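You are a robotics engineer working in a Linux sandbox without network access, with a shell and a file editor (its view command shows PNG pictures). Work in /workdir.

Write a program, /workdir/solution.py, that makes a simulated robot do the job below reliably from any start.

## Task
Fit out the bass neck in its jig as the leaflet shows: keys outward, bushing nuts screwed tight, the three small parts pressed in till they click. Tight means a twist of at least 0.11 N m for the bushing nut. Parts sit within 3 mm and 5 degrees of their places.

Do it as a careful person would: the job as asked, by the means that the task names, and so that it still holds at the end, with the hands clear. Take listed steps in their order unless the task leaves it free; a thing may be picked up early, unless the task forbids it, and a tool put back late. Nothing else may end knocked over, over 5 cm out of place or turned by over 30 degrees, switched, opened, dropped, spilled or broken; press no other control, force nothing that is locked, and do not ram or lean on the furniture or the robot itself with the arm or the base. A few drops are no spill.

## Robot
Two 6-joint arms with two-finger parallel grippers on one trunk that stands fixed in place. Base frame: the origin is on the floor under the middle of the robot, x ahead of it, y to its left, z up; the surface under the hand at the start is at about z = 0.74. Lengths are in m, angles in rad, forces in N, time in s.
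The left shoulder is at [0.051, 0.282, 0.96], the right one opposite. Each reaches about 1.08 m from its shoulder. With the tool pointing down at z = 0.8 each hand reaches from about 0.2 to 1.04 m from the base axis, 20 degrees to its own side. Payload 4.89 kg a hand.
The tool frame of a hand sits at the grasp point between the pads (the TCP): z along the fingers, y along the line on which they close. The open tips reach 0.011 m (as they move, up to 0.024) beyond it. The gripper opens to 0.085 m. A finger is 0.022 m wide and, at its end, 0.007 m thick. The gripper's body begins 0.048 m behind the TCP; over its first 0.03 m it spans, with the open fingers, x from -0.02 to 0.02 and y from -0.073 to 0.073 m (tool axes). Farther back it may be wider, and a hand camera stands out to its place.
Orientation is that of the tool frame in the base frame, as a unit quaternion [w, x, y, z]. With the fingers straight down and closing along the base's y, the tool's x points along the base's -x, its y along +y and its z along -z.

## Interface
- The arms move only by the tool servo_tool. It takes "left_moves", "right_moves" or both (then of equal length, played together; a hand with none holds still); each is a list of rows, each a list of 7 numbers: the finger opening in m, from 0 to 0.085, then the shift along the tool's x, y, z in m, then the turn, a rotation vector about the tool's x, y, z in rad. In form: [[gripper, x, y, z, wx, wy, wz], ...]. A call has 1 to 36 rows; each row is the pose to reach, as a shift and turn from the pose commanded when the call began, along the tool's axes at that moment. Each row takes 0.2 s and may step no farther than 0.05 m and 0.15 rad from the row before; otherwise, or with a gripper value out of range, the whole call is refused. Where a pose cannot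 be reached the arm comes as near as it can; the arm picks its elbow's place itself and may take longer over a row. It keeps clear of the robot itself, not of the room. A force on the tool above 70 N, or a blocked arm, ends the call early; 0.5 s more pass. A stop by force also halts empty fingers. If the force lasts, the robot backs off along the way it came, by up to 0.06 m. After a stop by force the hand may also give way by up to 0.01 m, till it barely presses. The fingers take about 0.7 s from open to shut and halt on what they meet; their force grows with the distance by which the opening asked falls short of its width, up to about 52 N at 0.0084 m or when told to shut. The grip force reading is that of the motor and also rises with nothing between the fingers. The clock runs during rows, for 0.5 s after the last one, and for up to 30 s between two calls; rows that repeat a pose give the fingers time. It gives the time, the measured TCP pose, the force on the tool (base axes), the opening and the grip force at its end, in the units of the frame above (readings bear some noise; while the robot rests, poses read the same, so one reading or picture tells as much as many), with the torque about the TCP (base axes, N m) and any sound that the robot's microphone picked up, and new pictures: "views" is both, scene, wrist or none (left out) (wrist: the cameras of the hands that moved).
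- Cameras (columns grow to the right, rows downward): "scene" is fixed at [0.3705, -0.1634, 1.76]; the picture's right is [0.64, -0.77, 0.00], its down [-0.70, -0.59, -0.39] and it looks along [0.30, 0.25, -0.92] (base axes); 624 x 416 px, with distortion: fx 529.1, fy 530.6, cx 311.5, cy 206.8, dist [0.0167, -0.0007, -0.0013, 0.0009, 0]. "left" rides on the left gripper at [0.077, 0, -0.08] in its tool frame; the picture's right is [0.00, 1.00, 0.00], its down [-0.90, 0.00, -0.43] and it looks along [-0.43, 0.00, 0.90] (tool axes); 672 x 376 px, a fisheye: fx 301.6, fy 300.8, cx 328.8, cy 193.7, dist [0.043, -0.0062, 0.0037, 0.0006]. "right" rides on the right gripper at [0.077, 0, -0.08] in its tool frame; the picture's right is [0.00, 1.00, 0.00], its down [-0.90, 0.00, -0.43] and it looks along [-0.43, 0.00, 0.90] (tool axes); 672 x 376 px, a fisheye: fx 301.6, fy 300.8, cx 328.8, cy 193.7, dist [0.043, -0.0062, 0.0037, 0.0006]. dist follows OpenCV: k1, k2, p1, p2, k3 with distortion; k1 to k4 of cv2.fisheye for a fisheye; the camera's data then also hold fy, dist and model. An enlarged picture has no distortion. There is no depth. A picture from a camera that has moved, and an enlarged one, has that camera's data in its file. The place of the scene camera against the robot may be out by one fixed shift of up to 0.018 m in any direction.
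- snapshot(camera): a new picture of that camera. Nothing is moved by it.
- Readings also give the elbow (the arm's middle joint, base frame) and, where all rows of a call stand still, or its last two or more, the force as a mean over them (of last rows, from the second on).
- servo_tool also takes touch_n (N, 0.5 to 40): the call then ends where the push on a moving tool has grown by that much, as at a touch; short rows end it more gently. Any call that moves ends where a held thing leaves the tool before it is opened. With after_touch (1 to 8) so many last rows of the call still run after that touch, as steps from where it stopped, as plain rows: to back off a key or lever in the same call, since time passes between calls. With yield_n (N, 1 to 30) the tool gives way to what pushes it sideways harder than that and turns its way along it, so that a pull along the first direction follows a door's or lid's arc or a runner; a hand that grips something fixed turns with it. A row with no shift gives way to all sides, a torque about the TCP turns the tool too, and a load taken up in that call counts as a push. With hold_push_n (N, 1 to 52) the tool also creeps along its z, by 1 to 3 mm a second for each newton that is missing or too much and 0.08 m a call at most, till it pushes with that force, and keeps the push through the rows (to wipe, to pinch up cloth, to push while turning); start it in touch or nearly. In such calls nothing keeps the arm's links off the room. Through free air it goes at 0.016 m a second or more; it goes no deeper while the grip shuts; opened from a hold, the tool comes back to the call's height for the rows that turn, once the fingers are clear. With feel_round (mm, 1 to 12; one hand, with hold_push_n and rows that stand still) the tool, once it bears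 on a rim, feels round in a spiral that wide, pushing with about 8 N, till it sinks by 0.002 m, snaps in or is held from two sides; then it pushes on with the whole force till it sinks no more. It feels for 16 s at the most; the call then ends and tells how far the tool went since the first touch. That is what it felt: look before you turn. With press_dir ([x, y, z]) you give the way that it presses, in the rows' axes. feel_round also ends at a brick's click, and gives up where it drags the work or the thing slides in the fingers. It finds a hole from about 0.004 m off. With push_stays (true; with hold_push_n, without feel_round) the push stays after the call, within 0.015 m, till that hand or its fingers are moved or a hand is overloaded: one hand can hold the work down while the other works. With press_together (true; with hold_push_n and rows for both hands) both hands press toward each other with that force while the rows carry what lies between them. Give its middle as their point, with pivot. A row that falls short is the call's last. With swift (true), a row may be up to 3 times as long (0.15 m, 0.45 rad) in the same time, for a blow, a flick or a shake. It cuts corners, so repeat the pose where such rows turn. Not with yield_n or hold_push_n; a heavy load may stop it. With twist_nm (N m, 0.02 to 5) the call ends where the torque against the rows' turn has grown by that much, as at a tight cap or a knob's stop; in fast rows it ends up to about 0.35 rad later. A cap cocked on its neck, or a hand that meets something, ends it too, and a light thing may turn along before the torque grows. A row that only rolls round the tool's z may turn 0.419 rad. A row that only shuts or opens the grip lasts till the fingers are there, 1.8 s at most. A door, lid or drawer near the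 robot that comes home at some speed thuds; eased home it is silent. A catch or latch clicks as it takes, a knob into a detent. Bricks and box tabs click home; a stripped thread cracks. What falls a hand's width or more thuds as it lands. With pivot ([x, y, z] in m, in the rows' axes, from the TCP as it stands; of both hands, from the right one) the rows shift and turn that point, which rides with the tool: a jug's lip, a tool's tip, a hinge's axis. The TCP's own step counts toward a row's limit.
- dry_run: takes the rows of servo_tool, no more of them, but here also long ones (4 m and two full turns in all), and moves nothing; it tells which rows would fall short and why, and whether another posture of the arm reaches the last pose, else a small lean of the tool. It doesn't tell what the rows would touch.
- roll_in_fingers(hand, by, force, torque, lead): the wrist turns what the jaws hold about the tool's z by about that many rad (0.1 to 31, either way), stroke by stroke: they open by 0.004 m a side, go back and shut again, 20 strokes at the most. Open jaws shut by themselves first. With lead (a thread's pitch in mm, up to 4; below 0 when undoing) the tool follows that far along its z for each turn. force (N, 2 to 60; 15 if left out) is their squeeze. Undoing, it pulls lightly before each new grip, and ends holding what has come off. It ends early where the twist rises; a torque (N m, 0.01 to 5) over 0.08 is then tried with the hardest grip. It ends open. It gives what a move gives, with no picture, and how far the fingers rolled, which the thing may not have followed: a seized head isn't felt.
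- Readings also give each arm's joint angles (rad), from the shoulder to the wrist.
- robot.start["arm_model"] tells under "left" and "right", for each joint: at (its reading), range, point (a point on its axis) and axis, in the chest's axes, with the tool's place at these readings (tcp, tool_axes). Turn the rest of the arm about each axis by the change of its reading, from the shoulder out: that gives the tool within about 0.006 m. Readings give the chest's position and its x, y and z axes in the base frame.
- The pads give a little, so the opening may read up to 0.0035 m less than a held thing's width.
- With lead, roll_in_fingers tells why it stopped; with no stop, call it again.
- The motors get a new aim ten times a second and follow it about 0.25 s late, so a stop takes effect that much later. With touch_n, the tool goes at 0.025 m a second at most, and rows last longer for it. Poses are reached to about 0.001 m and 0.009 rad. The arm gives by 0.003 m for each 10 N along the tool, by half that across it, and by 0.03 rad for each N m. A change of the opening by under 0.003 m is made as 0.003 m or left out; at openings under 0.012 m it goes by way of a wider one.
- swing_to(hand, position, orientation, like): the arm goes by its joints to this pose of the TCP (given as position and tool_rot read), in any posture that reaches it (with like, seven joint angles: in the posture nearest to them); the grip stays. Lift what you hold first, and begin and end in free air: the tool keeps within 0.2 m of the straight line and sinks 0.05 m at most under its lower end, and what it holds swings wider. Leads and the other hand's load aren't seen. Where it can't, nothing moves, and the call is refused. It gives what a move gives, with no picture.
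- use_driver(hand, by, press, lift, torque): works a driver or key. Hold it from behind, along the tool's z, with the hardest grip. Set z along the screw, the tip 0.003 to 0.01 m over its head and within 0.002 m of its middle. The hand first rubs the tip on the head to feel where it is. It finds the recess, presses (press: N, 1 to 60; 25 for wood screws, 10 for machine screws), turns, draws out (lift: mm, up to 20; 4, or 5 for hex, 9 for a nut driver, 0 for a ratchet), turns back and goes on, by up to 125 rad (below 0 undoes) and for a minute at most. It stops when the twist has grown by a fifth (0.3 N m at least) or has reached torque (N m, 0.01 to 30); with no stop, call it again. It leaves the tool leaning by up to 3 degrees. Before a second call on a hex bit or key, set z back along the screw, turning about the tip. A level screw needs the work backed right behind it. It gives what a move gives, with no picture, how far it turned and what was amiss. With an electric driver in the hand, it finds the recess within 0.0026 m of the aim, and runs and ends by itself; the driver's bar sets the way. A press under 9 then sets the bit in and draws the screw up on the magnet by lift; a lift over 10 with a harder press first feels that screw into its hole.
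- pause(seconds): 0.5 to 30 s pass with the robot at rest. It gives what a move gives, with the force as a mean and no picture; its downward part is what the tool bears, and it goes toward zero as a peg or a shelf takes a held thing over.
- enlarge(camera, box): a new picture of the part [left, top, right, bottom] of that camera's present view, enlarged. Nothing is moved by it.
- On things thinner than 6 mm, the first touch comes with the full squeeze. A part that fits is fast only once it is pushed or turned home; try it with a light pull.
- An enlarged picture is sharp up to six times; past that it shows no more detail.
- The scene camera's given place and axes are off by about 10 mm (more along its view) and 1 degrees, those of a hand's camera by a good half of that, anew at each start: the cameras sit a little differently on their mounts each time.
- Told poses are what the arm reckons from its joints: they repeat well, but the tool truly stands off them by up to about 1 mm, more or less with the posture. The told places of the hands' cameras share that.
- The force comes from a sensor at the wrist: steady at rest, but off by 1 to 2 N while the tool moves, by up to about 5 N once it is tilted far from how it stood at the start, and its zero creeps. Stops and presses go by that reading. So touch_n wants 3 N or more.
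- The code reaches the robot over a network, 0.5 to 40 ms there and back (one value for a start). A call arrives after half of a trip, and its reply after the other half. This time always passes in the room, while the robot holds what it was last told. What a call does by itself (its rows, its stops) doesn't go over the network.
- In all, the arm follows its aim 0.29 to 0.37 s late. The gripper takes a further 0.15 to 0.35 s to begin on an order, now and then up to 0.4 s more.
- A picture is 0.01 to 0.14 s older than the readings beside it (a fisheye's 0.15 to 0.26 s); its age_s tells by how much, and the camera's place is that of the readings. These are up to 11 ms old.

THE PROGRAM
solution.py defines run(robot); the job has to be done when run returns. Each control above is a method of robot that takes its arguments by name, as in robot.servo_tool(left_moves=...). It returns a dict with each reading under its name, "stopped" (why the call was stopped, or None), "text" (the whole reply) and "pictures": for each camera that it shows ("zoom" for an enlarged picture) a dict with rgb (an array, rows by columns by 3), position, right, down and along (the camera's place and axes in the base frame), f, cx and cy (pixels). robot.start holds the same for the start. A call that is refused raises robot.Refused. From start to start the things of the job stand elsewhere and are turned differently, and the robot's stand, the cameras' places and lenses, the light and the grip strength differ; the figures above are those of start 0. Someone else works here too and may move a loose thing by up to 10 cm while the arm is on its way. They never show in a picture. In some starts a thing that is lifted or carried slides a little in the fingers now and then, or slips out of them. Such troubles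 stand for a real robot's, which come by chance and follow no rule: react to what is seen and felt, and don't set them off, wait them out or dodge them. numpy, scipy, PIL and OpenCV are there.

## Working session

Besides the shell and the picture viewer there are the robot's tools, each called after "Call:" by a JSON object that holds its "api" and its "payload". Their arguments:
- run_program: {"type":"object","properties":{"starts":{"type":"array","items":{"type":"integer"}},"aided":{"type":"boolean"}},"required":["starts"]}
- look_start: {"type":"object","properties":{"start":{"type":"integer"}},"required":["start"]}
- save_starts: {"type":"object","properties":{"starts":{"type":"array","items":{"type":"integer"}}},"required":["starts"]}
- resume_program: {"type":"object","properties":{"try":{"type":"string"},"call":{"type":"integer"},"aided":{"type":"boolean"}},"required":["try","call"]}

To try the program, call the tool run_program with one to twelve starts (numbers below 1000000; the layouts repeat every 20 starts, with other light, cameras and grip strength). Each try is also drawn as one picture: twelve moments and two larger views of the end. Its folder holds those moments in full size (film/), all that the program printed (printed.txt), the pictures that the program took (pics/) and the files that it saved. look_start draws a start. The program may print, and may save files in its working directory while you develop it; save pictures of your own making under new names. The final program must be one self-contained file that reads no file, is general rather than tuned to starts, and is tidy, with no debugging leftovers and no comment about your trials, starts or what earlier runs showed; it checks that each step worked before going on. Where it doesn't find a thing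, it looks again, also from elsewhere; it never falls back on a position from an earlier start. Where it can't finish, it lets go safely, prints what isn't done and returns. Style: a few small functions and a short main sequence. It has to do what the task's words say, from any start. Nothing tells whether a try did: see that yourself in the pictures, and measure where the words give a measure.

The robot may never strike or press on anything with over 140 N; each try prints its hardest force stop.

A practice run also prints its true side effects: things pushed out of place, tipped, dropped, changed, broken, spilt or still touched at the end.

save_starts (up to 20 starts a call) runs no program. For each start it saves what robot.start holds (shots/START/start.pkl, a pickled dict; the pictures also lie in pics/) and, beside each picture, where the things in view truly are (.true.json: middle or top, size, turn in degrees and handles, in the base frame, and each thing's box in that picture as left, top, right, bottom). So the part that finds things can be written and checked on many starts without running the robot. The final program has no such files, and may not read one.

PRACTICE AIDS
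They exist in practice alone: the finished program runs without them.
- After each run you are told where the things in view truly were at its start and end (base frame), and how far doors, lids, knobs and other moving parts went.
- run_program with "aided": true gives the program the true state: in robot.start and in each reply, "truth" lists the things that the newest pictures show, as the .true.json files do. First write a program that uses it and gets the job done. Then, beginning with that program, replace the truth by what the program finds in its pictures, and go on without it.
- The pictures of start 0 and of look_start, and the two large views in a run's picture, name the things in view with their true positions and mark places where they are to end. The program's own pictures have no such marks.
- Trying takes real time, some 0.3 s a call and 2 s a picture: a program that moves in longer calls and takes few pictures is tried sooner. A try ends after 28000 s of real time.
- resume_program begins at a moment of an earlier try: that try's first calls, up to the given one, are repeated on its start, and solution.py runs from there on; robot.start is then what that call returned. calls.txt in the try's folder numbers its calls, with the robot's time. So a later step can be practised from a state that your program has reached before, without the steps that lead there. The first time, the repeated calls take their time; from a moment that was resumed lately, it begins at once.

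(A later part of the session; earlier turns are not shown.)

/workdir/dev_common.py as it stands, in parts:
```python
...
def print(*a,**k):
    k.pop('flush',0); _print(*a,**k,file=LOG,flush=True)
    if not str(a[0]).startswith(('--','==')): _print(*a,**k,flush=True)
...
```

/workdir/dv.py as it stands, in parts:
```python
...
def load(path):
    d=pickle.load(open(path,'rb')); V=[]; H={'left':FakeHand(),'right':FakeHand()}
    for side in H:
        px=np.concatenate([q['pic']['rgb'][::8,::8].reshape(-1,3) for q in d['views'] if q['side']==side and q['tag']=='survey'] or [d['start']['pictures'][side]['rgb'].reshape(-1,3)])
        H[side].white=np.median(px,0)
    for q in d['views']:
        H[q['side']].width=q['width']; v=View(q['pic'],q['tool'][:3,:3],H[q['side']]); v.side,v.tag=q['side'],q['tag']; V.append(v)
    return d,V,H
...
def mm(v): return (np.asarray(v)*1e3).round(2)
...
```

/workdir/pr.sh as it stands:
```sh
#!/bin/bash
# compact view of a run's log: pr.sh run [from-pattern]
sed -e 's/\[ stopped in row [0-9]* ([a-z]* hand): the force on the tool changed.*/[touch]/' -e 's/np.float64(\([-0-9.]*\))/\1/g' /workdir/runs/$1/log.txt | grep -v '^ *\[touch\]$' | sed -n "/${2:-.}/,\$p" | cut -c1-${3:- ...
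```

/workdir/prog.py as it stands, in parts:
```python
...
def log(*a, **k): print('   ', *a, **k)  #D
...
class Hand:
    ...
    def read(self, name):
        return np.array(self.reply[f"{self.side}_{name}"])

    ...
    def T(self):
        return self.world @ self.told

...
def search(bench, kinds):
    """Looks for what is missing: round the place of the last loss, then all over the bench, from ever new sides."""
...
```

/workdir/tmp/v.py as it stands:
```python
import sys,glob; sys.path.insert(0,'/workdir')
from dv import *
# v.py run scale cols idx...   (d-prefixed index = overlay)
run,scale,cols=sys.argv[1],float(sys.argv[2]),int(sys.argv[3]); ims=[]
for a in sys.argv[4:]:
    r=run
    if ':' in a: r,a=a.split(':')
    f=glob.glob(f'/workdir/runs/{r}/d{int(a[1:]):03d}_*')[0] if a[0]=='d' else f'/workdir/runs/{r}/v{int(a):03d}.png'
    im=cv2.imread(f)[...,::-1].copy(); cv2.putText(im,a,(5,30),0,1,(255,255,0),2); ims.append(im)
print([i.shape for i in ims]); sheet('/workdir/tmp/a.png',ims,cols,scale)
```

```bash
cd /workdir && ./pr.sh 026_start14 . 190 | grep -v -E "^ +(spot|examine)" | head -150
```

```text
    
-- step 4 bass neck
    survey 28 [0]
    big bass neck 0.18 [ 659.8 -272.6  740. ] yaw -87.9 tilt 0.0
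      aslant 0.015 0.22 [ 660.7 -287.1  738.7] yaw -91.6 tilt 7.0
      aslant 0.015 0.20 [ 662.9 -627.   704.4] yaw 91.2 tilt 18.5
      aslant 0.015 0.71 [694.9 -82.9 784.3] yaw 109.8 tilt 176.5
    head 0.62 [-0.3  0.2 -0.2] yaw -0.3 tilt 0.7 [42, 43]
    head 0.61 [-0.  -0.1 -0.2] yaw -0.4 tilt 0.9 [42, 43]
    head 0.69 [-0.3 -0.2  0. ] yaw -1.0 tilt 0.4 [42, 43]
    head 0.63 [ 0.2 -0.3  0. ] yaw 0.1 tilt 0.1 [42, 43]
    neck 0.85 [694.4 -83.  784.6] yaw 136.8 tilt 176.1 [44, 45, 46]
    merit -0.89 of 172
    pick right bass neck 47 e 0.62 [ 0.9  0.9 -0. ] yaw 51
      down False [ 0.2  0.2 -0. ]
      grip 46.0 of 47.4 34.0 [-0.5  0.6  0.1] [ 0.2  0.2 -0. ]
    handover True right 47.3 46.0 [ 4.3  1.6 -1.9] [0.6 0.2 0.1]
    merit -0.65 of 15
    set down [ 461.4 -196.1  740. ] yaw 90.1 tilt 0.0 [ 0.6  0.1 11.7] yaw -90 pitch 0
    neck 0.31 [ 463.2 -195.3  737.9] yaw 90.3 tilt 0.6 [49, 50, 51]
    survey 28 [52]
    big bass neck 0.40 [ 472.4 -190.1  740. ] yaw 91.7 tilt 0.0
      aslant 0.015 0.89 [ 463.1 -191.5  763.8] yaw 90.5 tilt 3.0
    neck 0.81 [ 463.2 -191.6  763.7] yaw 90.5 tilt 3.0 [80, 81, 82]
    merit -0.22 of 20
    pick right bass neck 83 e 0.83 [-0.2  0.1  0. ] yaw 91
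      down False [-0.4 -0.1  0. ]
      grip 47.5 of 47.4 33.8 [-0.2  0.6  0. ] [ 0.  -0.1  0.1]
    sight 84 [0.34 0.68 0.44 0.52] [-4.   0.5 21.6] [-49.7 -93.3  -3.3]    base [0. 0. 0.] 0.00
      load [-0.7  0.8 -3.5] [-0.18 -0.09  0.01]
    sight 85 [0.76 0.7  0.53 0.41] [-1.1  1.1  4.6] [ -5.1 -15.5   2.4]    base [0. 0. 0.] 0.00
    neck in [ 0.3  0.3 18.9] [-0.2  1.2 -1.5] [-0.1  -0.04  0.06]
    sight 86 [0.59 0.82 0.59 0.59] [-3.2 -1.3 10.3] [  2.7 -43.6  -4.9]    base [0. 0. 0.] 0.00
      load [-0.4  0.7 -3.4] [-0.17 -0.04  0.02]
    sight 87 [0.81 0.81 0.67 0.55] [-0.5 -0.3  3. ] [ -1.1 -12.4  -2.3]    base [0. 0. 0.] 0.00
    neck in [ 0.2 -0.4 18.1] [-0.2  1.  -1.6] [-0.1   0.02  0.06]
    sight 88 [0.65 0.78 0.65 0.58] [  2.7  -0.  -12.2] [-6.3 53.2 -1. ]    base [0. 0. 0.] 0.00
      load [-0.6  0.9 -3.6] [-0.19 -0.09  0.  ]
    sight 89 [0.82 0.82 0.82 0.6 ] [-1.6 -0.4  6.5] [  9.8 -28.8   0.6]    base [0. 0. 0.] 0.00
    neck in [-0.5 -0.2 18. ] [ 0.1  1.2 -2.1] [-0.13 -0.01  0.06]
    sight 90 [0.67 0.72 0.71 0.48] [  2.7   0.4 -11.3] [ 0.2 50.2 -0.1]    base [0. 0. 0.] 0.00
      load [-0.1  1.1 -3.3] [-0.22  0.    0.  ]
    sight 91 [0.62 0.82 0.62 0.59] [-1.8 -0.3  7.5] [  6.2 -33.2   1.3]    base [0. 0. 0.] 0.00
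    neck in [ 0.3  0.4 18.2] [ 0.   1.9 -1.6] [-0.24 -0.02  0.05]
    sight 92 [0.61 0.84 0.61 0.66] [  2.5  -0.7 -12.6] [ 6.8 55.1 -1.6]    base [0. 0. 0.] 0.00
      load [-0.8  1.  -3.2] [-0.12 -0.1   0.  ]
    sight 93 [0.56 0.76 0.72 0.51] [-0.4  0.6  7.8] [  0.3 -34.5   1.9]    base [0. 0. 0.] 0.00
    neck in [ 0.3  0.7 18. ] [ 0.2  1.1 -2.2] [-0.07 -0.03  0.06]
    sight 94 [0.56 0.83 0.61 0.52] [  0.9  -0.9 -12. ] [ 3.6 52.1 -2.7]    base [0. 0. 0.] 0.00
      load [-0.2  0.9 -3.3] [-0.14 -0.02 -0.01]
    sight 95 [0.62 0.83 0.62 0.61] [-1.7  0.   9.7] [  1.  -41.7   1.3]    base [0. 0. 0.] 0.00
    neck in [-0.   0.1 18.4] [-0.3  0.8 -1.5] [-0.1  -0.05  0.02]
    sight 96 [0.52 0.72 0.65 0.45] [-2.5  0.5 15.2] [  5.1 -68.2   1. ]    base [0. 0. 0.] 0.00
      load [-0.3  1.  -3.8] [-0.19 -0.04  0.02]
    sight 97 [0.56 0.81 0.7  0.55] [-2.1 -0.   3.7] [ -1.9 -15.6   0.7]    base [0. 0. 0.] 0.00
    neck in [-0.1  0.7 22.3] [-0.3  1.  -4. ] [-0.18 -0.03 -0.01]
    sight 98 [0.47 0.81 0.72 0.56] [-5.1 -0.3 16.8] [  1.1 -75.1  -0.5]    base [0. 0. 0.] 0.00
      load [-0.4  1.3 -4. ] [-0.22 -0.04  0.  ]
    sight 99 [0.8  0.8  0.76 0.58] [-1.2  0.7  3.1] [ -1.1 -14.2   2.8]    base [0. 0. 0.] 0.00
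    neck in [-0.1  0.6 18.8] [ 0.9  0.8 -2.4] [-0.09 -0.01  0.11]
    sight 100 [0.47 0.74 0.72 0.47] [  4.4  -1.2 -14.7] [ 3.3 68.  -5.8]    base [0. 0. 0.] 0.00
      load [-0.5  0.9 -3.8] [-0.16 -0.06 -0.01]
    sight 101 [0.68 0.7  0.78 0.5 ] [-0.6 -0.2  4.6] [  2.3 -21.3   0.8]    base [0. 0. 0.] 0.00
    neck in [ 1.2  0.4 17.4] [ 0.3  0.6 -1.5] [-0.16 -0.06  0.01]
    sight 102 [0.47 0.72 0.7  0.47] [  3.7  -0.5 -15.7] [ 7.6 72.2  0.4]    base [0. 0. 0.] 0.00
      load [-0.4  1.  -3.8] [-0.19 -0.05  0.  ]
    sight 103 [0.83 0.83 0.63 0.69] [ 0.7 -0.3 -2.6] [ 0.3  6.9 -0.5]    base [0. 0. 0.] 0.00
    neck in [-0.2  0.6 18.9] [-0.4  1.  -1.5] [-0.12  0.    0.02]
Trouble: the neck does not go over the posts
    merit 1.25 of 17
    set down [ 813.5 -148.6  740. ] yaw -97.2 tilt 0.0 [ 0.1 -0.1  7.2] yaw -98 pitch -8
== state 0 at call 810, real 1589 s, cpu 368 s, sim 1764.7
    
-- step 4 bass neck
    head 0.60 [ 0.2  0.7 -0.4] yaw 0.2 tilt 0.6 [105, 106]
    head 0.42 [ 0.5  0.1 -0. ] yaw 0.6 tilt 1.0 [105, 106]
    head 0.18 [ 0.7  0.2 -0.5] yaw 0.3 tilt 0.8 [105, 106]
    head 0.68 [ 0.5 -0.1 -0.4] yaw 0.2 tilt 0.1 [105, 106]
Trouble: the jig is not ready for the neck
== state 1 at call 820, real 1604 s, cpu 369 s, sim 1787.7
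    
-- step 2 machine head
    survey 4 [107]
    survey 28 [111]
    survey 28 [145]
    survey 28 [177]
Trouble: no loose machine head is found
== state 2 at call 1092, real 3756 s, cpu 2059 s, sim 2518.0
    
-- step 2 machine head
    survey 4 [216]
    survey 28 [220]
    survey 28 [253]
    short [ 259.5 -337.   934.4] yaw -80.2 tilt 146.8 [   0.7 -172.3   -0.4] [-1.349 -0.663  0.     2.501  1.503  1.398 -2.278] time_s: 2917.4
left_position: [0.4211, 0.5976, 1.0492]
left_tool_rot: [-0.001, 0.001, 1.0, 0.001]
left_contact_force: [0.2, -0.3, 0.4]
left_wrist_torque: [0.07, 0.02, 0.01]
left_grip_width: 0.066
left
Trouble: the right hand has not got to where it should
Trouble: row 16 steps farther than a row can; nothing moved
    survey 28 [283]
Trouble: row 16 steps farther than a row can; nothing moved
Trouble: no loose machine head is found
== state 3 at call 1372, real 6029 s, cpu 3832 s, sim 3272.9
    
-- step 2 machine head
    survey 4 [326]
    survey 28 [330]
    short [ 274.1 -347.6  934.2] yaw -80.2 tilt 146.8 [   0.2 -143.4   -0.4] [-1.194 -0.787  0.     2.552  1.609  1.407 -1.705] time_s: 3480.3
left_position: [0.4207, 0.5977, 1.0486]
left_tool_rot: [0.003, -0.001, 1.0, 0.001]
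left_contact_force: [0.1, 0.1, 1.0]
left_wrist_torque: [0.0, 0.02, 0.0]
left_grip_width: 0.066
left_gr
Trouble: the right hand has not got to where it should
    survey 28 [366]
    short [ 293.5 -515.1  904.1] yaw 80.2 tilt 161.1 [-33.  106.5  23.3] [-0.602 -1.009  0.     2.66   1.775  1.618 -0.644] time_s: 3753.1
left_position: [0.4211, 0.598, 1.0497]
left_tool_rot: [-0.001, -0.001, 1.0, -0.002]
left_contact_force: [-0.5, 0.1, 1.0]
left_wrist_torque: [0.01, -0.07, -0.01]
left_grip_width: 0.066
l
Trouble: the right hand has not got to where it should
    short [ 279.9 -594.2  934.6] yaw 80.2 tilt 146.8 [-19.4 185.6  -7.2] [-0.602 -1.009  0.     2.66   1.775  1.618 -0.644] time_s: 3757.5
left_position: [0.4211, 0.598, 1.0497]
left_tool_rot: [-0.001, -0.001, 1.0, -0.002]
left_contact_force: [-0.3, 0.0, 0.8]
left_wrist_torque: [0.03, -0.05, -0.02]
left_grip_width: 0.066
l
Trouble: the right hand has not got to where it should
    short [ 313.  -507.6  867.7] yaw -51.6 tilt 175.4 [-52.5  99.   59.7] [-0.602 -1.009  0.     2.66   1.775  1.618 -0.644] time_s: 3760.0
left_position: [0.4211, 0.598, 1.0497]
left_tool_rot: [-0.001, -0.001, 1.0, -0.002]
left_contact_force: [-0.6, 0.0, 0.9]
left_wrist_torque: [0.04, -0.09, -0.02]
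left_grip_width: 0.066
l
Trouble: the right hand has not got to where it should
    short [ 319.2 -500.3  867.7] yaw -28.6 tilt 175.4 [-58.7  91.7  59.7] [-0.602 -1.009  0.     2.66   1.775  1.618 -0.644] time_s: 3762.1
left_position: [0.4211, 0.598, 1.0497]
left_tool_rot: [-0.001, -0.001, 1.0, -0.002]
left_contact_force: [-0.2, 0.2, 1.3]
left_wrist_torque: [0.0, -0.03, -0.01]
left_grip_width: 0.066
le
```

View /workdir/runs/026_start14/film.png

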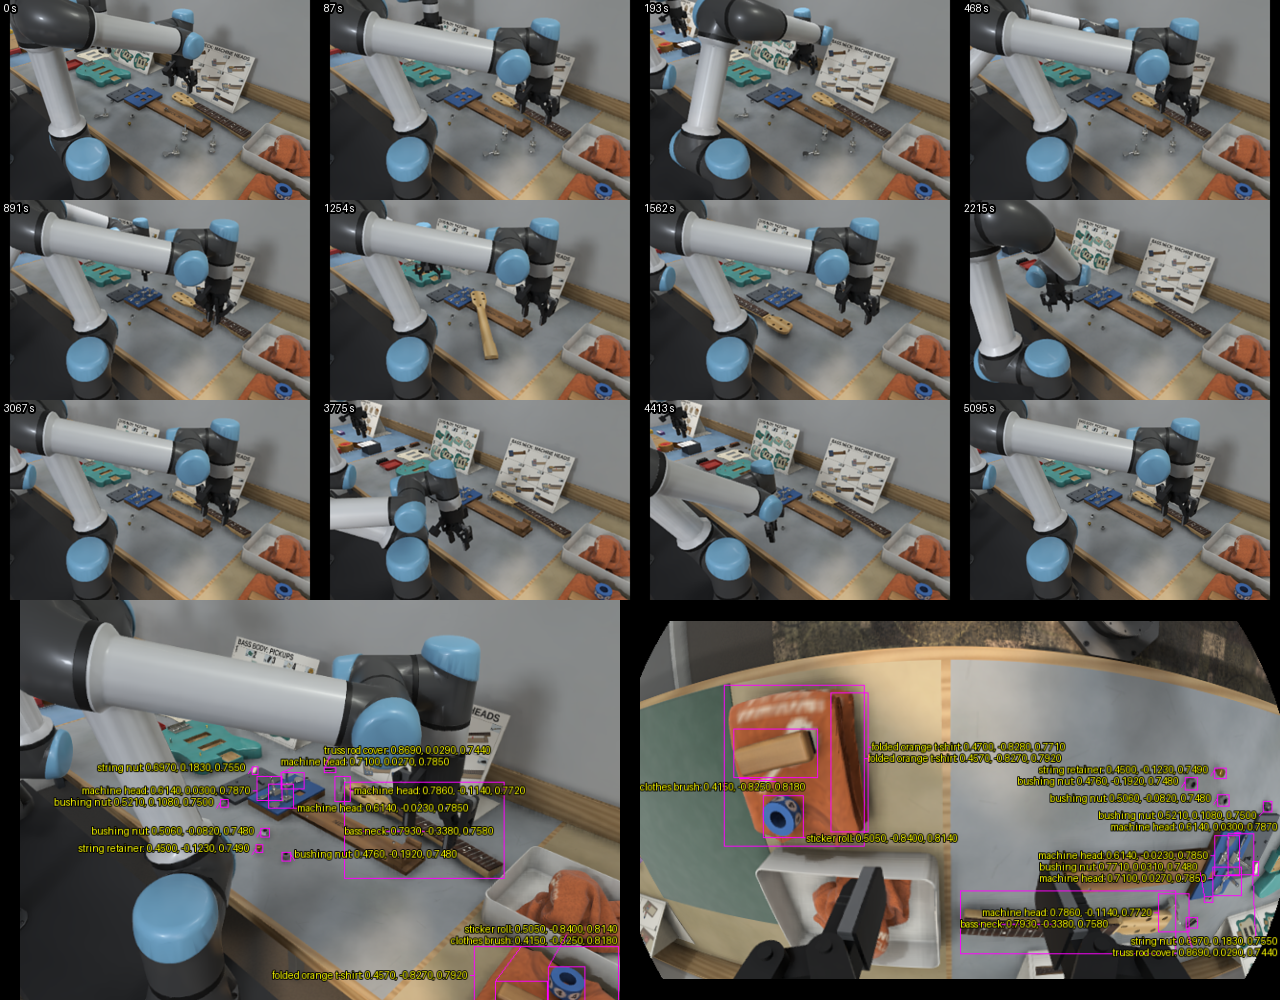

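```bash
cd /workdir && python3 tmp/v.py 026_start14 0.55 3 d83 d84 d85 d86 d87 d88 105 106 80 && python3 - <<'EOF'
import pickle,numpy as np
R=pickle.load(open('runs/026_start14/views.pkl','rb'))
for i in (48,49,80,83,84,85,86,87,88,89,90,103,104,105):
    print(i,R[i]['told_tool'][:3,3].round(3),[(q['centre'],q['yaw'],q['tilt'],q['foot_top_z']) for q in R[i]['truth'] if q['name']=='bass neck'],[(q['centre'][2],q['tilt']) for q in R[i]['truth'] if q['name']=='machine head'])
EOF
grep -h -A3 "grip 4[67]" runs/02[34]*/log.txt | grep -E "sight|load" | cut -c1-150 | head -40
```

```text
[(672, 672, 3), (672, 672, 3), (672, 672, 3), (672, 672, 3), (672, 672, 3), (672, 672, 3), (672, 672, 3), (672, 672, 3), (672, 672, 3)]
48 [0.462 0.025 0.777] [([0.462, -0.006, 0.766], 91.0, 3, [0.74, 0.792])] [(0.785, 0), (0.785, 0), (0.785, 0), (0.785, 0)]
49 [ 0.48  -0.177  0.896] [([0.462, -0.003, 0.765], 91.0, 3, [0.74, 0.791])] [(0.785, 0), (0.785, 0), (0.785, 0), (0.785, 0)]
80 [ 0.482 -0.171  0.919] [([0.462, -0.003, 0.765], 91.0, 3, [0.74, 0.791])] [(0.785, 0), (0.785, 0), (0.785, 0), (0.785, 0)]
83 [0.462 0.034 0.822] [([0.462, -0.003, 0.765], 91.0, 3, [0.74, 0.791])] [(0.785, 0), (0.785, 0), (0.785, 0), (0.785, 0)]
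84 [ 0.662 -0.221  0.863] [([0.663, -0.191, 0.843], -90.0, 6, [0.805, 0.882])] [(0.785, 0), (0.788, 39), (0.785, 0), (0.785, 0)]
85 [ 0.662 -0.22   0.849] [([0.663, -0.188, 0.832], -91.0, 1, [0.817, 0.847])] [(0.785, 0), (0.787, 21), (0.785, 0), (0.785, 0)]
86 [ 0.662 -0.219  0.859] [([0.662, -0.188, 0.841], -90.0, 2, [0.818, 0.863])] [(0.785, 0), (0.787, 21), (0.785, 0), (0.785, 0)]
87 [ 0.662 -0.22   0.85 ] [([0.662, -0.188, 0.833], -90.0, 1, [0.816, 0.849])] [(0.785, 0), (0.787, 21), (0.785, 0), (0.785, 0)]
88 [ 0.662 -0.22   0.861] [([0.662, -0.187, 0.846], -90.0, 3, [0.821, 0.871])] [(0.785, 0), (0.787, 21), (0.785, 0), (0.785, 0)]
89 [ 0.662 -0.219  0.851] [([0.662, -0.188, 0.833], -90.0, 2, [0.812, 0.854])] [(0.785, 0), (0.787, 21), (0.785, 0), (0.785, 0)]
90 [ 0.662 -0.218  0.86 ] [([0.663, -0.186, 0.845], -90.0, 2, [0.823, 0.867])] [(0.785, 0), (0.787, 21), (0.785, 0), (0.785, 0)]
103 [ 0.661 -0.22   0.852] [([0.661, -0.188, 0.835], -90.0, 1, [0.82, 0.851])] [(0.785, 0), (0.787, 20), (0.785, 0), (0.785, 0)]
104 [ 0.786 -0.37   0.775] [([0.791, -0.338, 0.76], -98.0, 2, [0.74, 0.78])] [(0.785, 0), (0.787, 20), (0.772, 103), (0.785, 0)]
105 [0.676 0.019 0.897] [([0.793, -0.338, 0.758], -98.0, 10, [0.737, 0.779])] [(0.785, 0), (0.787, 20), (0.772, 103), (0.785, 0)]
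    sight 117 [0.83 0.83 0.59 0.53] [-0.6 -0.1 -1.4] [10.7 -8.7  0.5]    base [-0.   0.8  0. ] 0.72
    sight 118 [0.84 0.84 0.69 0.72] [-0.   0.2  0.5] [-2.1  0.8  0.5]    base [-0.   0.7  0. ] 0.73
    sight 121 [0.42 0.55 0.49 0.42] [ 3.9  0.6 19.8] [-11.5  86.6  -2. ]    base [ 0.   0.1 -0. ] 0.72
    sight 122 [0.65 0.79 0.43 0.51] [-0.9 -0.4  0.8] [ 4.2 -1.1  2. ]    base [ 0.6  0.2 -0. ] 0.82
    sight 117 [0.49 0.78 0.5  0.51] [ 1.3 -0.7 12.4] [11.3 52.7  1.5]    base [-0.   0.5  0. ] 0.81
    sight 118 [0.8  0.8  0.69 0.48] [0.3 0.  4. ] [ 1.  16.9 -0.5]    base [-0.   0.9  0. ] 0.82
    sight 123 [0.33 0.48 0.4  0.34] [ 4.4 -1.4 25.9] [  6.5 114.4   3.6]    base [-0.  -0.1 -0. ] 0.79
    sight 124 [0.41 0.56 0.41 0.36] [ 2.6  1.3 10.4] [-7.7 43.3 -3.5]    base [ 0.7 -0.6 -0. ] 0.84
    sight 186 [0.83 0.83 0.69 0.57] [-0.3  0.4 -0.5] [ 5.2  0.4 -3.4]    base [ 0.   0.2 -0. ] 0.73
      load [ 0.4 -0.4 -2.8] [0.02 0.06 0.01]
    sight 187 [0.83 0.83 0.67 0.53] [-0.2 -0.  -0.4] [ 4.6 -0.9  0.3]    base [0.  1.1 0. ] 0.74
    sight 109 [0.81 0.8  0.55 0.54] [-0.  -1.3  0.3] [17.3 -1.   2.9]    base [0.4 0.3 0. ] 0.80
      load [-0.8  0.7 -3.2] [-0.16 -0.1  -0.01]
    sight 110 [0.81 0.81 0.56 0.69] [-0.1 -0.1 -0.1] [-0.1 -1.   0.6]    base [-1.   0.3 -0. ] 0.84
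    sight 120 [0.81 0.82 0.48 0.5 ] [-0.2  0.2  0.7] [ 5.1 -2.3 -0.6]    base [ 0.5  0.1 -0. ] 0.82
      load [-0.1  0.  -3.4] [-0.1  0.   0. ]
    sight 121 [0.81 0.81 0.63 0.54] [0.3 0.1 0.1] [ 2.7  1.  -0.6]    base [0.  0.5 0. ] 0.83
    sight 110 [0.76 0.76 0.56 0.56] [-0.2 -1.9 -1. ] [ 2.6 -6.2  7.4]    base [0.  0.5 0. ] 0.68
      load [ 0.7 -0.2 -4.1] [-0.03  0.09  0.04]
    sight 111 [0.74 0.74 0.68 0.53] [0.1 0.1 0.4] [1.7 2.  1.1]    base [0.  0.7 0. ] 0.72
    sight 176 [0.81 0.81 0.8  0.7 ] [-0.3 -0.1 -1.7] [ 5.4 -9.7  0.9]    base [ 0. -0.  0.] 0.00
      load [-0.5  0.9 -3.5] [-0.01 -0.07 -0.04]
    sight 177 [0.79 0.79 0.73 0.78] [-0.1 -0.3  0.2] [2.5 0.6 2.5]    base [-0.  0. -0.] 0.60
```

View /workdir/tmp/a.png

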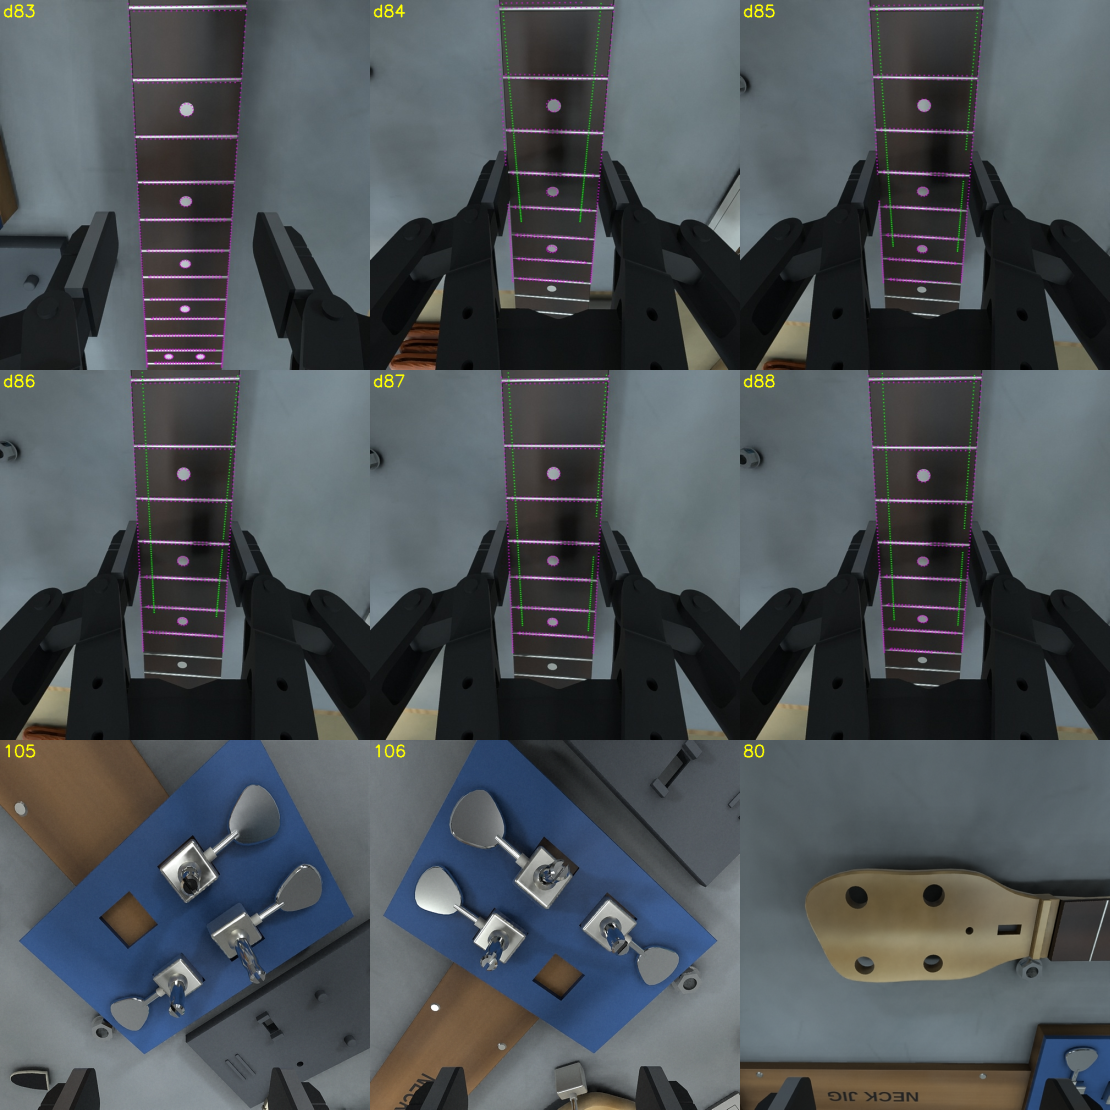

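```bash
cd /workdir && cat > t31.py <<'EOF'
from dv import *
import re,glob
for f in sorted(glob.glob('runs/02[346]*/log.txt')):
    L=open(f).read().splitlines(); run=f.split('/')[1]
    if not any(' load [' in l for l in L): continue
    R=pickle.load(open(f'runs/{run}/views.pkl','rb')); J=pickle.load(open(sorted(glob.glob(f'runs/{run}/state*.pkl'))[0],'rb'))['things'][0][1]
    for i,l in enumerate(L):
        if ' load [' in l:
            n=int(re.search(r'sight (\d+)',L[i-1])[1]); T=inv(J)@R[n]['world']@R[n]['told_tool']
            print(run,R[n]['side'],'place',mm(T[0,3]).round(),'cam x',T[0,0].round(1),l.strip())
EOF
python3 t31.py; grep -h "^ *head " runs/02[346]*/log.txt | awk '{print $2}' | tr '\n' ' '
```

```text
024_start11 right place 205.0 cam x 1.0 load [ 0.4 -0.4 -2.8] [0.02 0.06 0.01]
024_start12 right place 224.0 cam x 1.0 load [-0.8  0.7 -3.2] [-0.16 -0.1  -0.01]
024_start12 right place 226.0 cam x 1.0 load [-0.1  0.  -3.4] [-0.1  0.   0. ]
024_start19 right place 225.0 cam x 1.0 load [ 0.7 -0.2 -4.1] [-0.03  0.09  0.04]
024_start3 right place 185.0 cam x 1.0 load [-0.5  0.9 -3.5] [-0.01 -0.07 -0.04]
026_start14 right place 225.0 cam x -1.0 load [-0.7  0.8 -3.5] [-0.18 -0.09  0.01]
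026_start14 right place 224.0 cam x -1.0 load [-0.4  0.7 -3.4] [-0.17 -0.04  0.02]
026_start14 right place 224.0 cam x -1.0 load [-0.6  0.9 -3.6] [-0.19 -0.09  0.  ]
026_start14 right place 222.0 cam x -1.0 load [-0.1  1.1 -3.3] [-0.22  0.    0.  ]
026_start14 right place 224.0 cam x -1.0 load [-0.8  1.  -3.2] [-0.12 -0.1   0.  ]
026_start14 right place 223.0 cam x -1.0 load [-0.2  0.9 -3.3] [-0.14 -0.02 -0.01]
026_start14 right place 224.0 cam x -1.0 load [-0.3  1.  -3.8] [-0.19 -0.04  0.02]
026_start14 right place 221.0 cam x -1.0 load [-0.4  1.3 -4. ] [-0.22 -0.04  0.  ]
026_start14 right place 226.0 cam x -1.0 load [-0.5  0.9 -3.8] [-0.16 -0.06 -0.01]
026_start14 right place 222.0 cam x -1.0 load [-0.4  1.  -3.8] [-0.19 -0.05  0.  ]
0.60 0.64 0.63 0.64 0.59 0.63 0.64 0.64 0.63 0.65 0.66 0.67 0.55 0.64 0.62 0.65 0.58 0.68 0.60 0.67 0.61 0.69 0.61 0.66 0.62 0.65 0.62 0.66 0.57 0.59 0.58 0.64 0.61 0.67 0.54 0.65 0.55 0.59 0.56 0.64 0.54 0.58 0.56 0.62 0.56 0.60 0.56 0.64 0.62 0.61 0.69 0.63 0.60 0.42 0.18 0.68 
```

```bash
cd /workdir && ./pr.sh 026_start14 . 230 | grep -n -E "short|stopped|row 16|\[ " | cut -c1-230 | sed -n 1,45p; grep -n -E "3753|3757|3760" runs/026_start14/calls.txt | cut -c1-400 | head
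```

```text
4:    big bass neck 0.18 [ 659.8 -272.6  740. ] yaw -87.9 tilt 0.0
5:      aslant 0.015 0.22 [ 660.7 -287.1  738.7] yaw -91.6 tilt 7.0
6:      aslant 0.015 0.20 [ 662.9 -627.   704.4] yaw 91.2 tilt 18.5
10:    spot 1.35 string retainer [ 448.8 -119.8  740.5] yaw 0.2 tilt 3.1
11:    examine 1.44 ('string retainer', '[ 449.1 -121.   740. ] yaw -178.7 tilt 1.1') [30, 31]
13:    spot 1.09 bushing nut [ 523.1 -195.1  740.6] yaw -149.6 tilt 1.7
14:    examine 1.17 ('bushing nut', '[ 523.1 -195.8  740.2] yaw 29.9 tilt 0.5') [32, 33]
19:    spot 0.68 string nut [ 654.2 -199.1  755.3] yaw 2.2 tilt 92.2
22:    spot 0.66 bushing nut [ 921.7 -375.1  746.7] yaw -10.9 tilt 54.8
23:    spot 0.77 bushing nut [ 348.5 -620.7  752.3] yaw 59.6 tilt 103.1
24:    spot 0.72 bushing nut [ 524.2 -620.4  752.5] yaw 59.2 tilt 102.6
25:    spot 0.70 bushing nut [ 428.2 -620.6  752.3] yaw 60.6 tilt 102.7
27:    spot 0.62 bushing nut [ 835.5 -609.8  752.2] yaw 59.8 tilt 102.9
28:    spot 0.61 bushing nut [ 913.5 -620.2  752. ] yaw 62.7 tilt 102.2
29:    spot 0.80 bushing nut [ 970.3 -620.1  752. ] yaw 59.7 tilt 101.3
30:    spot 0.73 bushing nut [ 398.1 -620.7  752.3] yaw 60.0 tilt 102.8
32:    spot 0.57 bushing nut [ 325.6 -620.7  752.3] yaw 60.1 tilt 103.2
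33:    spot 0.55 bushing nut [ 720.  -390.1  752.6] yaw -179.6 tilt 111.1
34:    spot 0.72 bushing nut [ 590.2 -620.4  752.8] yaw 58.8 tilt 103.1
39:    head 0.63 [ 0.2 -0.3  0. ] yaw 0.1 tilt 0.1 [42, 43]
42:    pick right bass neck 47 e 0.62 [ 0.9  0.9 -0. ] yaw 51
43:      down False [ 0.2  0.2 -0. ]
44:      grip 46.0 of 47.4 34.0 [-0.5  0.6  0.1] [ 0.2  0.2 -0. ]
45:    handover True right 47.3 46.0 [ 4.3  1.6 -1.9] [0.6 0.2 0.1]
47:    set down [ 461.4 -196.1  740. ] yaw 90.1 tilt 0.0 [ 0.6  0.1 11.7] yaw -90 pitch 0
48:    neck 0.31 [ 463.2 -195.3  737.9] yaw 90.3 tilt 0.6 [49, 50, 51]
50:    big bass neck 0.40 [ 472.4 -190.1  740. ] yaw 91.7 tilt 0.0
51:      aslant 0.015 0.89 [ 463.1 -191.5  763.8] yaw 90.5 tilt 3.0
52:    neck 0.81 [ 463.2 -191.6  763.7] yaw 90.5 tilt 3.0 [80, 81, 82]
56:      grip 47.5 of 47.4 33.8 [-0.2  0.6  0. ] [ 0.  -0.1  0.1]
59:    sight 85 [0.76 0.7  0.53 0.41] [-1.1  1.1  4.6] [ -5.1 -15.5   2.4]    base [0. 0. 0.] 0.00
60:    neck in [ 0.3  0.3 18.9] [-0.2  1.2 -1.5] [-0.1  -0.04  0.06]
61:    sight 86 [0.59 0.82 0.59 0.59] [-3.2 -1.3 10.3] [  2.7 -43.6  -4.9]    base [0. 0. 0.] 0.00
63:    sight 87 [0.81 0.81 0.67 0.55] [-0.5 -0.3  3. ] [ -1.1 -12.4  -2.3]    base [0. 0. 0.] 0.00
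64:    neck in [ 0.2 -0.4 18.1] [-0.2  1.  -1.6] [-0.1   0.02  0.06]
65:    sight 88 [0.65 0.78 0.65 0.58] [  2.7  -0.  -12.2] [-6.3 53.2 -1. ]    base [0. 0. 0.] 0.00
67:    sight 89 [0.82 0.82 0.82 0.6 ] [-1.6 -0.4  6.5] [  9.8 -28.8   0.6]    base [0. 0. 0.] 0.00
68:    neck in [-0.5 -0.2 18. ] [ 0.1  1.2 -2.1] [-0.13 -0.01  0.06]
69:    sight 90 [0.67 0.72 0.71 0.48] [  2.7   0.4 -11.3] [ 0.2 50.2 -0.1]    base [0. 0. 0.] 0.00
71:    sight 91 [0.62 0.82 0.62 0.59] [-1.8 -0.3  7.5] [  6.2 -33.2   1.3]    base [0. 0. 0.] 0.00
72:    neck in [ 0.3  0.4 18.2] [ 0.   1.9 -1.6] [-0.24 -0.02  0.05]
73:    sight 92 [0.61 0.84 0.61 0.66] [  2.5  -0.7 -12.6] [ 6.8 55.1 -1.6]    base [0. 0. 0.] 0.00
75:    sight 93 [0.56 0.76 0.72 0.51] [-0.4  0.6  7.8] [  0.3 -34.5   1.9]    base [0. 0. 0.] 0.00
76:    neck in [ 0.3  0.7 18. ] [ 0.2  1.1 -2.2] [-0.07 -0.03  0.06]
77:    sight 94 [0.56 0.83 0.61 0.52] [  0.9  -0.9 -12. ] [ 3.6 52.1 -2.7]    base [0. 0. 0.] 0.00
1552:1552 3753.1 s servo_tool
1556:1556 3757.5 s servo_tool
1558:1558 3760.0 s servo_tool
```

```bash
cd /workdir && grep -E "^ +short |^ +\[ |row 16" runs/026_start14/log.txt | cut -c1-190; python3 - <<'EOF'
import pickle,numpy as np
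from dv import *
R=pickle.load(open('runs/026_start14/views.pkl','rb'))
for i in list(range(253,258))+list(range(330,336))+list(range(366,372)): print(i,R[i]['side'],mm(R[i]['told_tool'][:3,3]).round(),mm(R[i]['target']).round(),R[i]['span'],R[i]['call'])
EOF
```

```text
    short [ 259.5 -337.   934.4] yaw -80.2 tilt 146.8 [   0.7 -172.3   -0.4] [-1.349 -0.663  0.     2.501  1.503  1.398 -2.278] time_s: 2917.4
Trouble: row 16 steps farther than a row can; nothing moved
Trouble: row 16 steps farther than a row can; nothing moved
    short [ 274.1 -347.6  934.2] yaw -80.2 tilt 146.8 [   0.2 -143.4   -0.4] [-1.194 -0.787  0.     2.552  1.609  1.407 -1.705] time_s: 3480.3
    short [ 293.5 -515.1  904.1] yaw 80.2 tilt 161.1 [-33.  106.5  23.3] [-0.602 -1.009  0.     2.66   1.775  1.618 -0.644] time_s: 3753.1
    short [ 279.9 -594.2  934.6] yaw 80.2 tilt 146.8 [-19.4 185.6  -7.2] [-0.602 -1.009  0.     2.66   1.775  1.618 -0.644] time_s: 3757.5
    short [ 313.  -507.6  867.7] yaw -51.6 tilt 175.4 [-52.5  99.   59.7] [-0.602 -1.009  0.     2.66   1.775  1.618 -0.644] time_s: 3760.0
    short [ 319.2 -500.3  867.7] yaw -28.6 tilt 175.4 [-58.7  91.7  59.7] [-0.602 -1.009  0.     2.66   1.775  1.618 -0.644] time_s: 3762.1
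    short [ 314.2 -582.7  866.9] yaw 51.6 tilt 175.4 [-53.6 174.1  60.5] [-0.602 -1.009  0.     2.66   1.775  1.618 -0.644] time_s: 3764.2
    short [ 320.3 -590.   866.9] yaw 28.6 tilt 175.4 [-59.8 181.4  60.5] [-0.602 -1.009  0.     2.66   1.775  1.618 -0.644] time_s: 3766.2
    short [ 303.3 -577.9  866.9] yaw 80.2 tilt 175.4 [-42.8 169.3  60.5] [-0.602 -1.009  0.     2.66   1.775  1.618 -0.644] time_s: 3769.6
    short [ 282.6 -622.5  903.3] yaw 51.6 tilt 161.1 [-22.1 213.9  24.1] [-0.602 -1.009  0.     2.66   1.775  1.618 -0.644] time_s: 3771.7
    short [ 294.7 -627.9  903.3] yaw 80.2 tilt 161.1 [-34.2 219.3  24.1] [-0.602 -1.009  0.     2.66   1.775  1.618 -0.644] time_s: 3776.1
    short [ 232.7 -685.4  933.7] yaw 51.6 tilt 146.8 [ 27.8 276.7  -6.3] [-0.602 -1.009  0.     2.66   1.775  1.618 -0.644] time_s: 3779.5
    short [ 205.4 -652.8  933.7] yaw 28.6 tilt 146.8 [ 55.2 244.2  -6.3] [-0.602 -1.009  0.     2.66   1.775  1.618 -0.644] time_s: 3781.6
    short [ 281.  -707.   933.7] yaw 80.2 tilt 146.8 [-20.5 298.4  -6.3] [-0.602 -1.009  0.     2.66   1.775  1.618 -0.644] time_s: 3785.9
    short [ 314.2 -620.4  866.9] yaw -51.6 tilt 175.4 [-53.6 211.8  60.5] [-0.602 -1.009  0.     2.66   1.775  1.618 -0.644] time_s: 3788.0
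    short [ 320.3 -613.1  866.9] yaw -28.6 tilt 175.4 [-59.8 204.5  60.5] [-0.602 -1.009  0.     2.66   1.775  1.618 -0.644] time_s: 3790.1
    short [ 303.3 -625.3  866.9] yaw -80.2 tilt 175.4 [-42.8 216.7  60.5] [-0.602 -1.009  0.     2.66   1.775  1.618 -0.644] time_s: 3793.5
Trouble: row 16 steps farther than a row can; nothing moved
253 right [ 428. -539.  961.] [ 431. -536.  750.] 0.33 1184
254 right [ 560. -538.  961.] [ 565. -536.  750.] 0.33 1186
255 right [ 694. -539.  961.] [ 698. -536.  750.] 0.33 1188
256 right [ 758. -586. 1005.] [ 831. -536.  750.] 0.33 1190
257 right [ 827. -405.  961.] [ 831. -403.  750.] 0.33 1192
330 right [ 425. -536.  960.] [ 431. -536.  750.] 0.33 1388
331 right [ 559. -537.  960.] [ 565. -536.  750.] 0.33 1390
332 right [ 692. -537.  959.] [ 698. -536.  750.] 0.33 1392
333 right [ 825. -538.  959.] [ 831. -536.  750.] 0.33 1394
334 right [ 826. -404.  959.] [ 831. -403.  750.] 0.33 1396
335 right [ 693. -404.  960.] [ 698. -403.  750.] 0.33 1398
366 right [ 426. -539.  961.] [ 431. -536.  750.] 0.33 1482
367 right [ 560. -539.  961.] [ 565. -536.  750.] 0.33 1484
368 right [ 692. -539.  961.] [ 698. -536.  750.] 0.33 1486
369 right [ 756. -587. 1004.] [ 831. -536.  750.] 0.33 1488
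370 right [ 826. -407.  962.] [ 831. -403.  750.] 0.33 1490
371 right [ 693. -406.  961.] [ 698. -403.  750.] 0.33 1492
```

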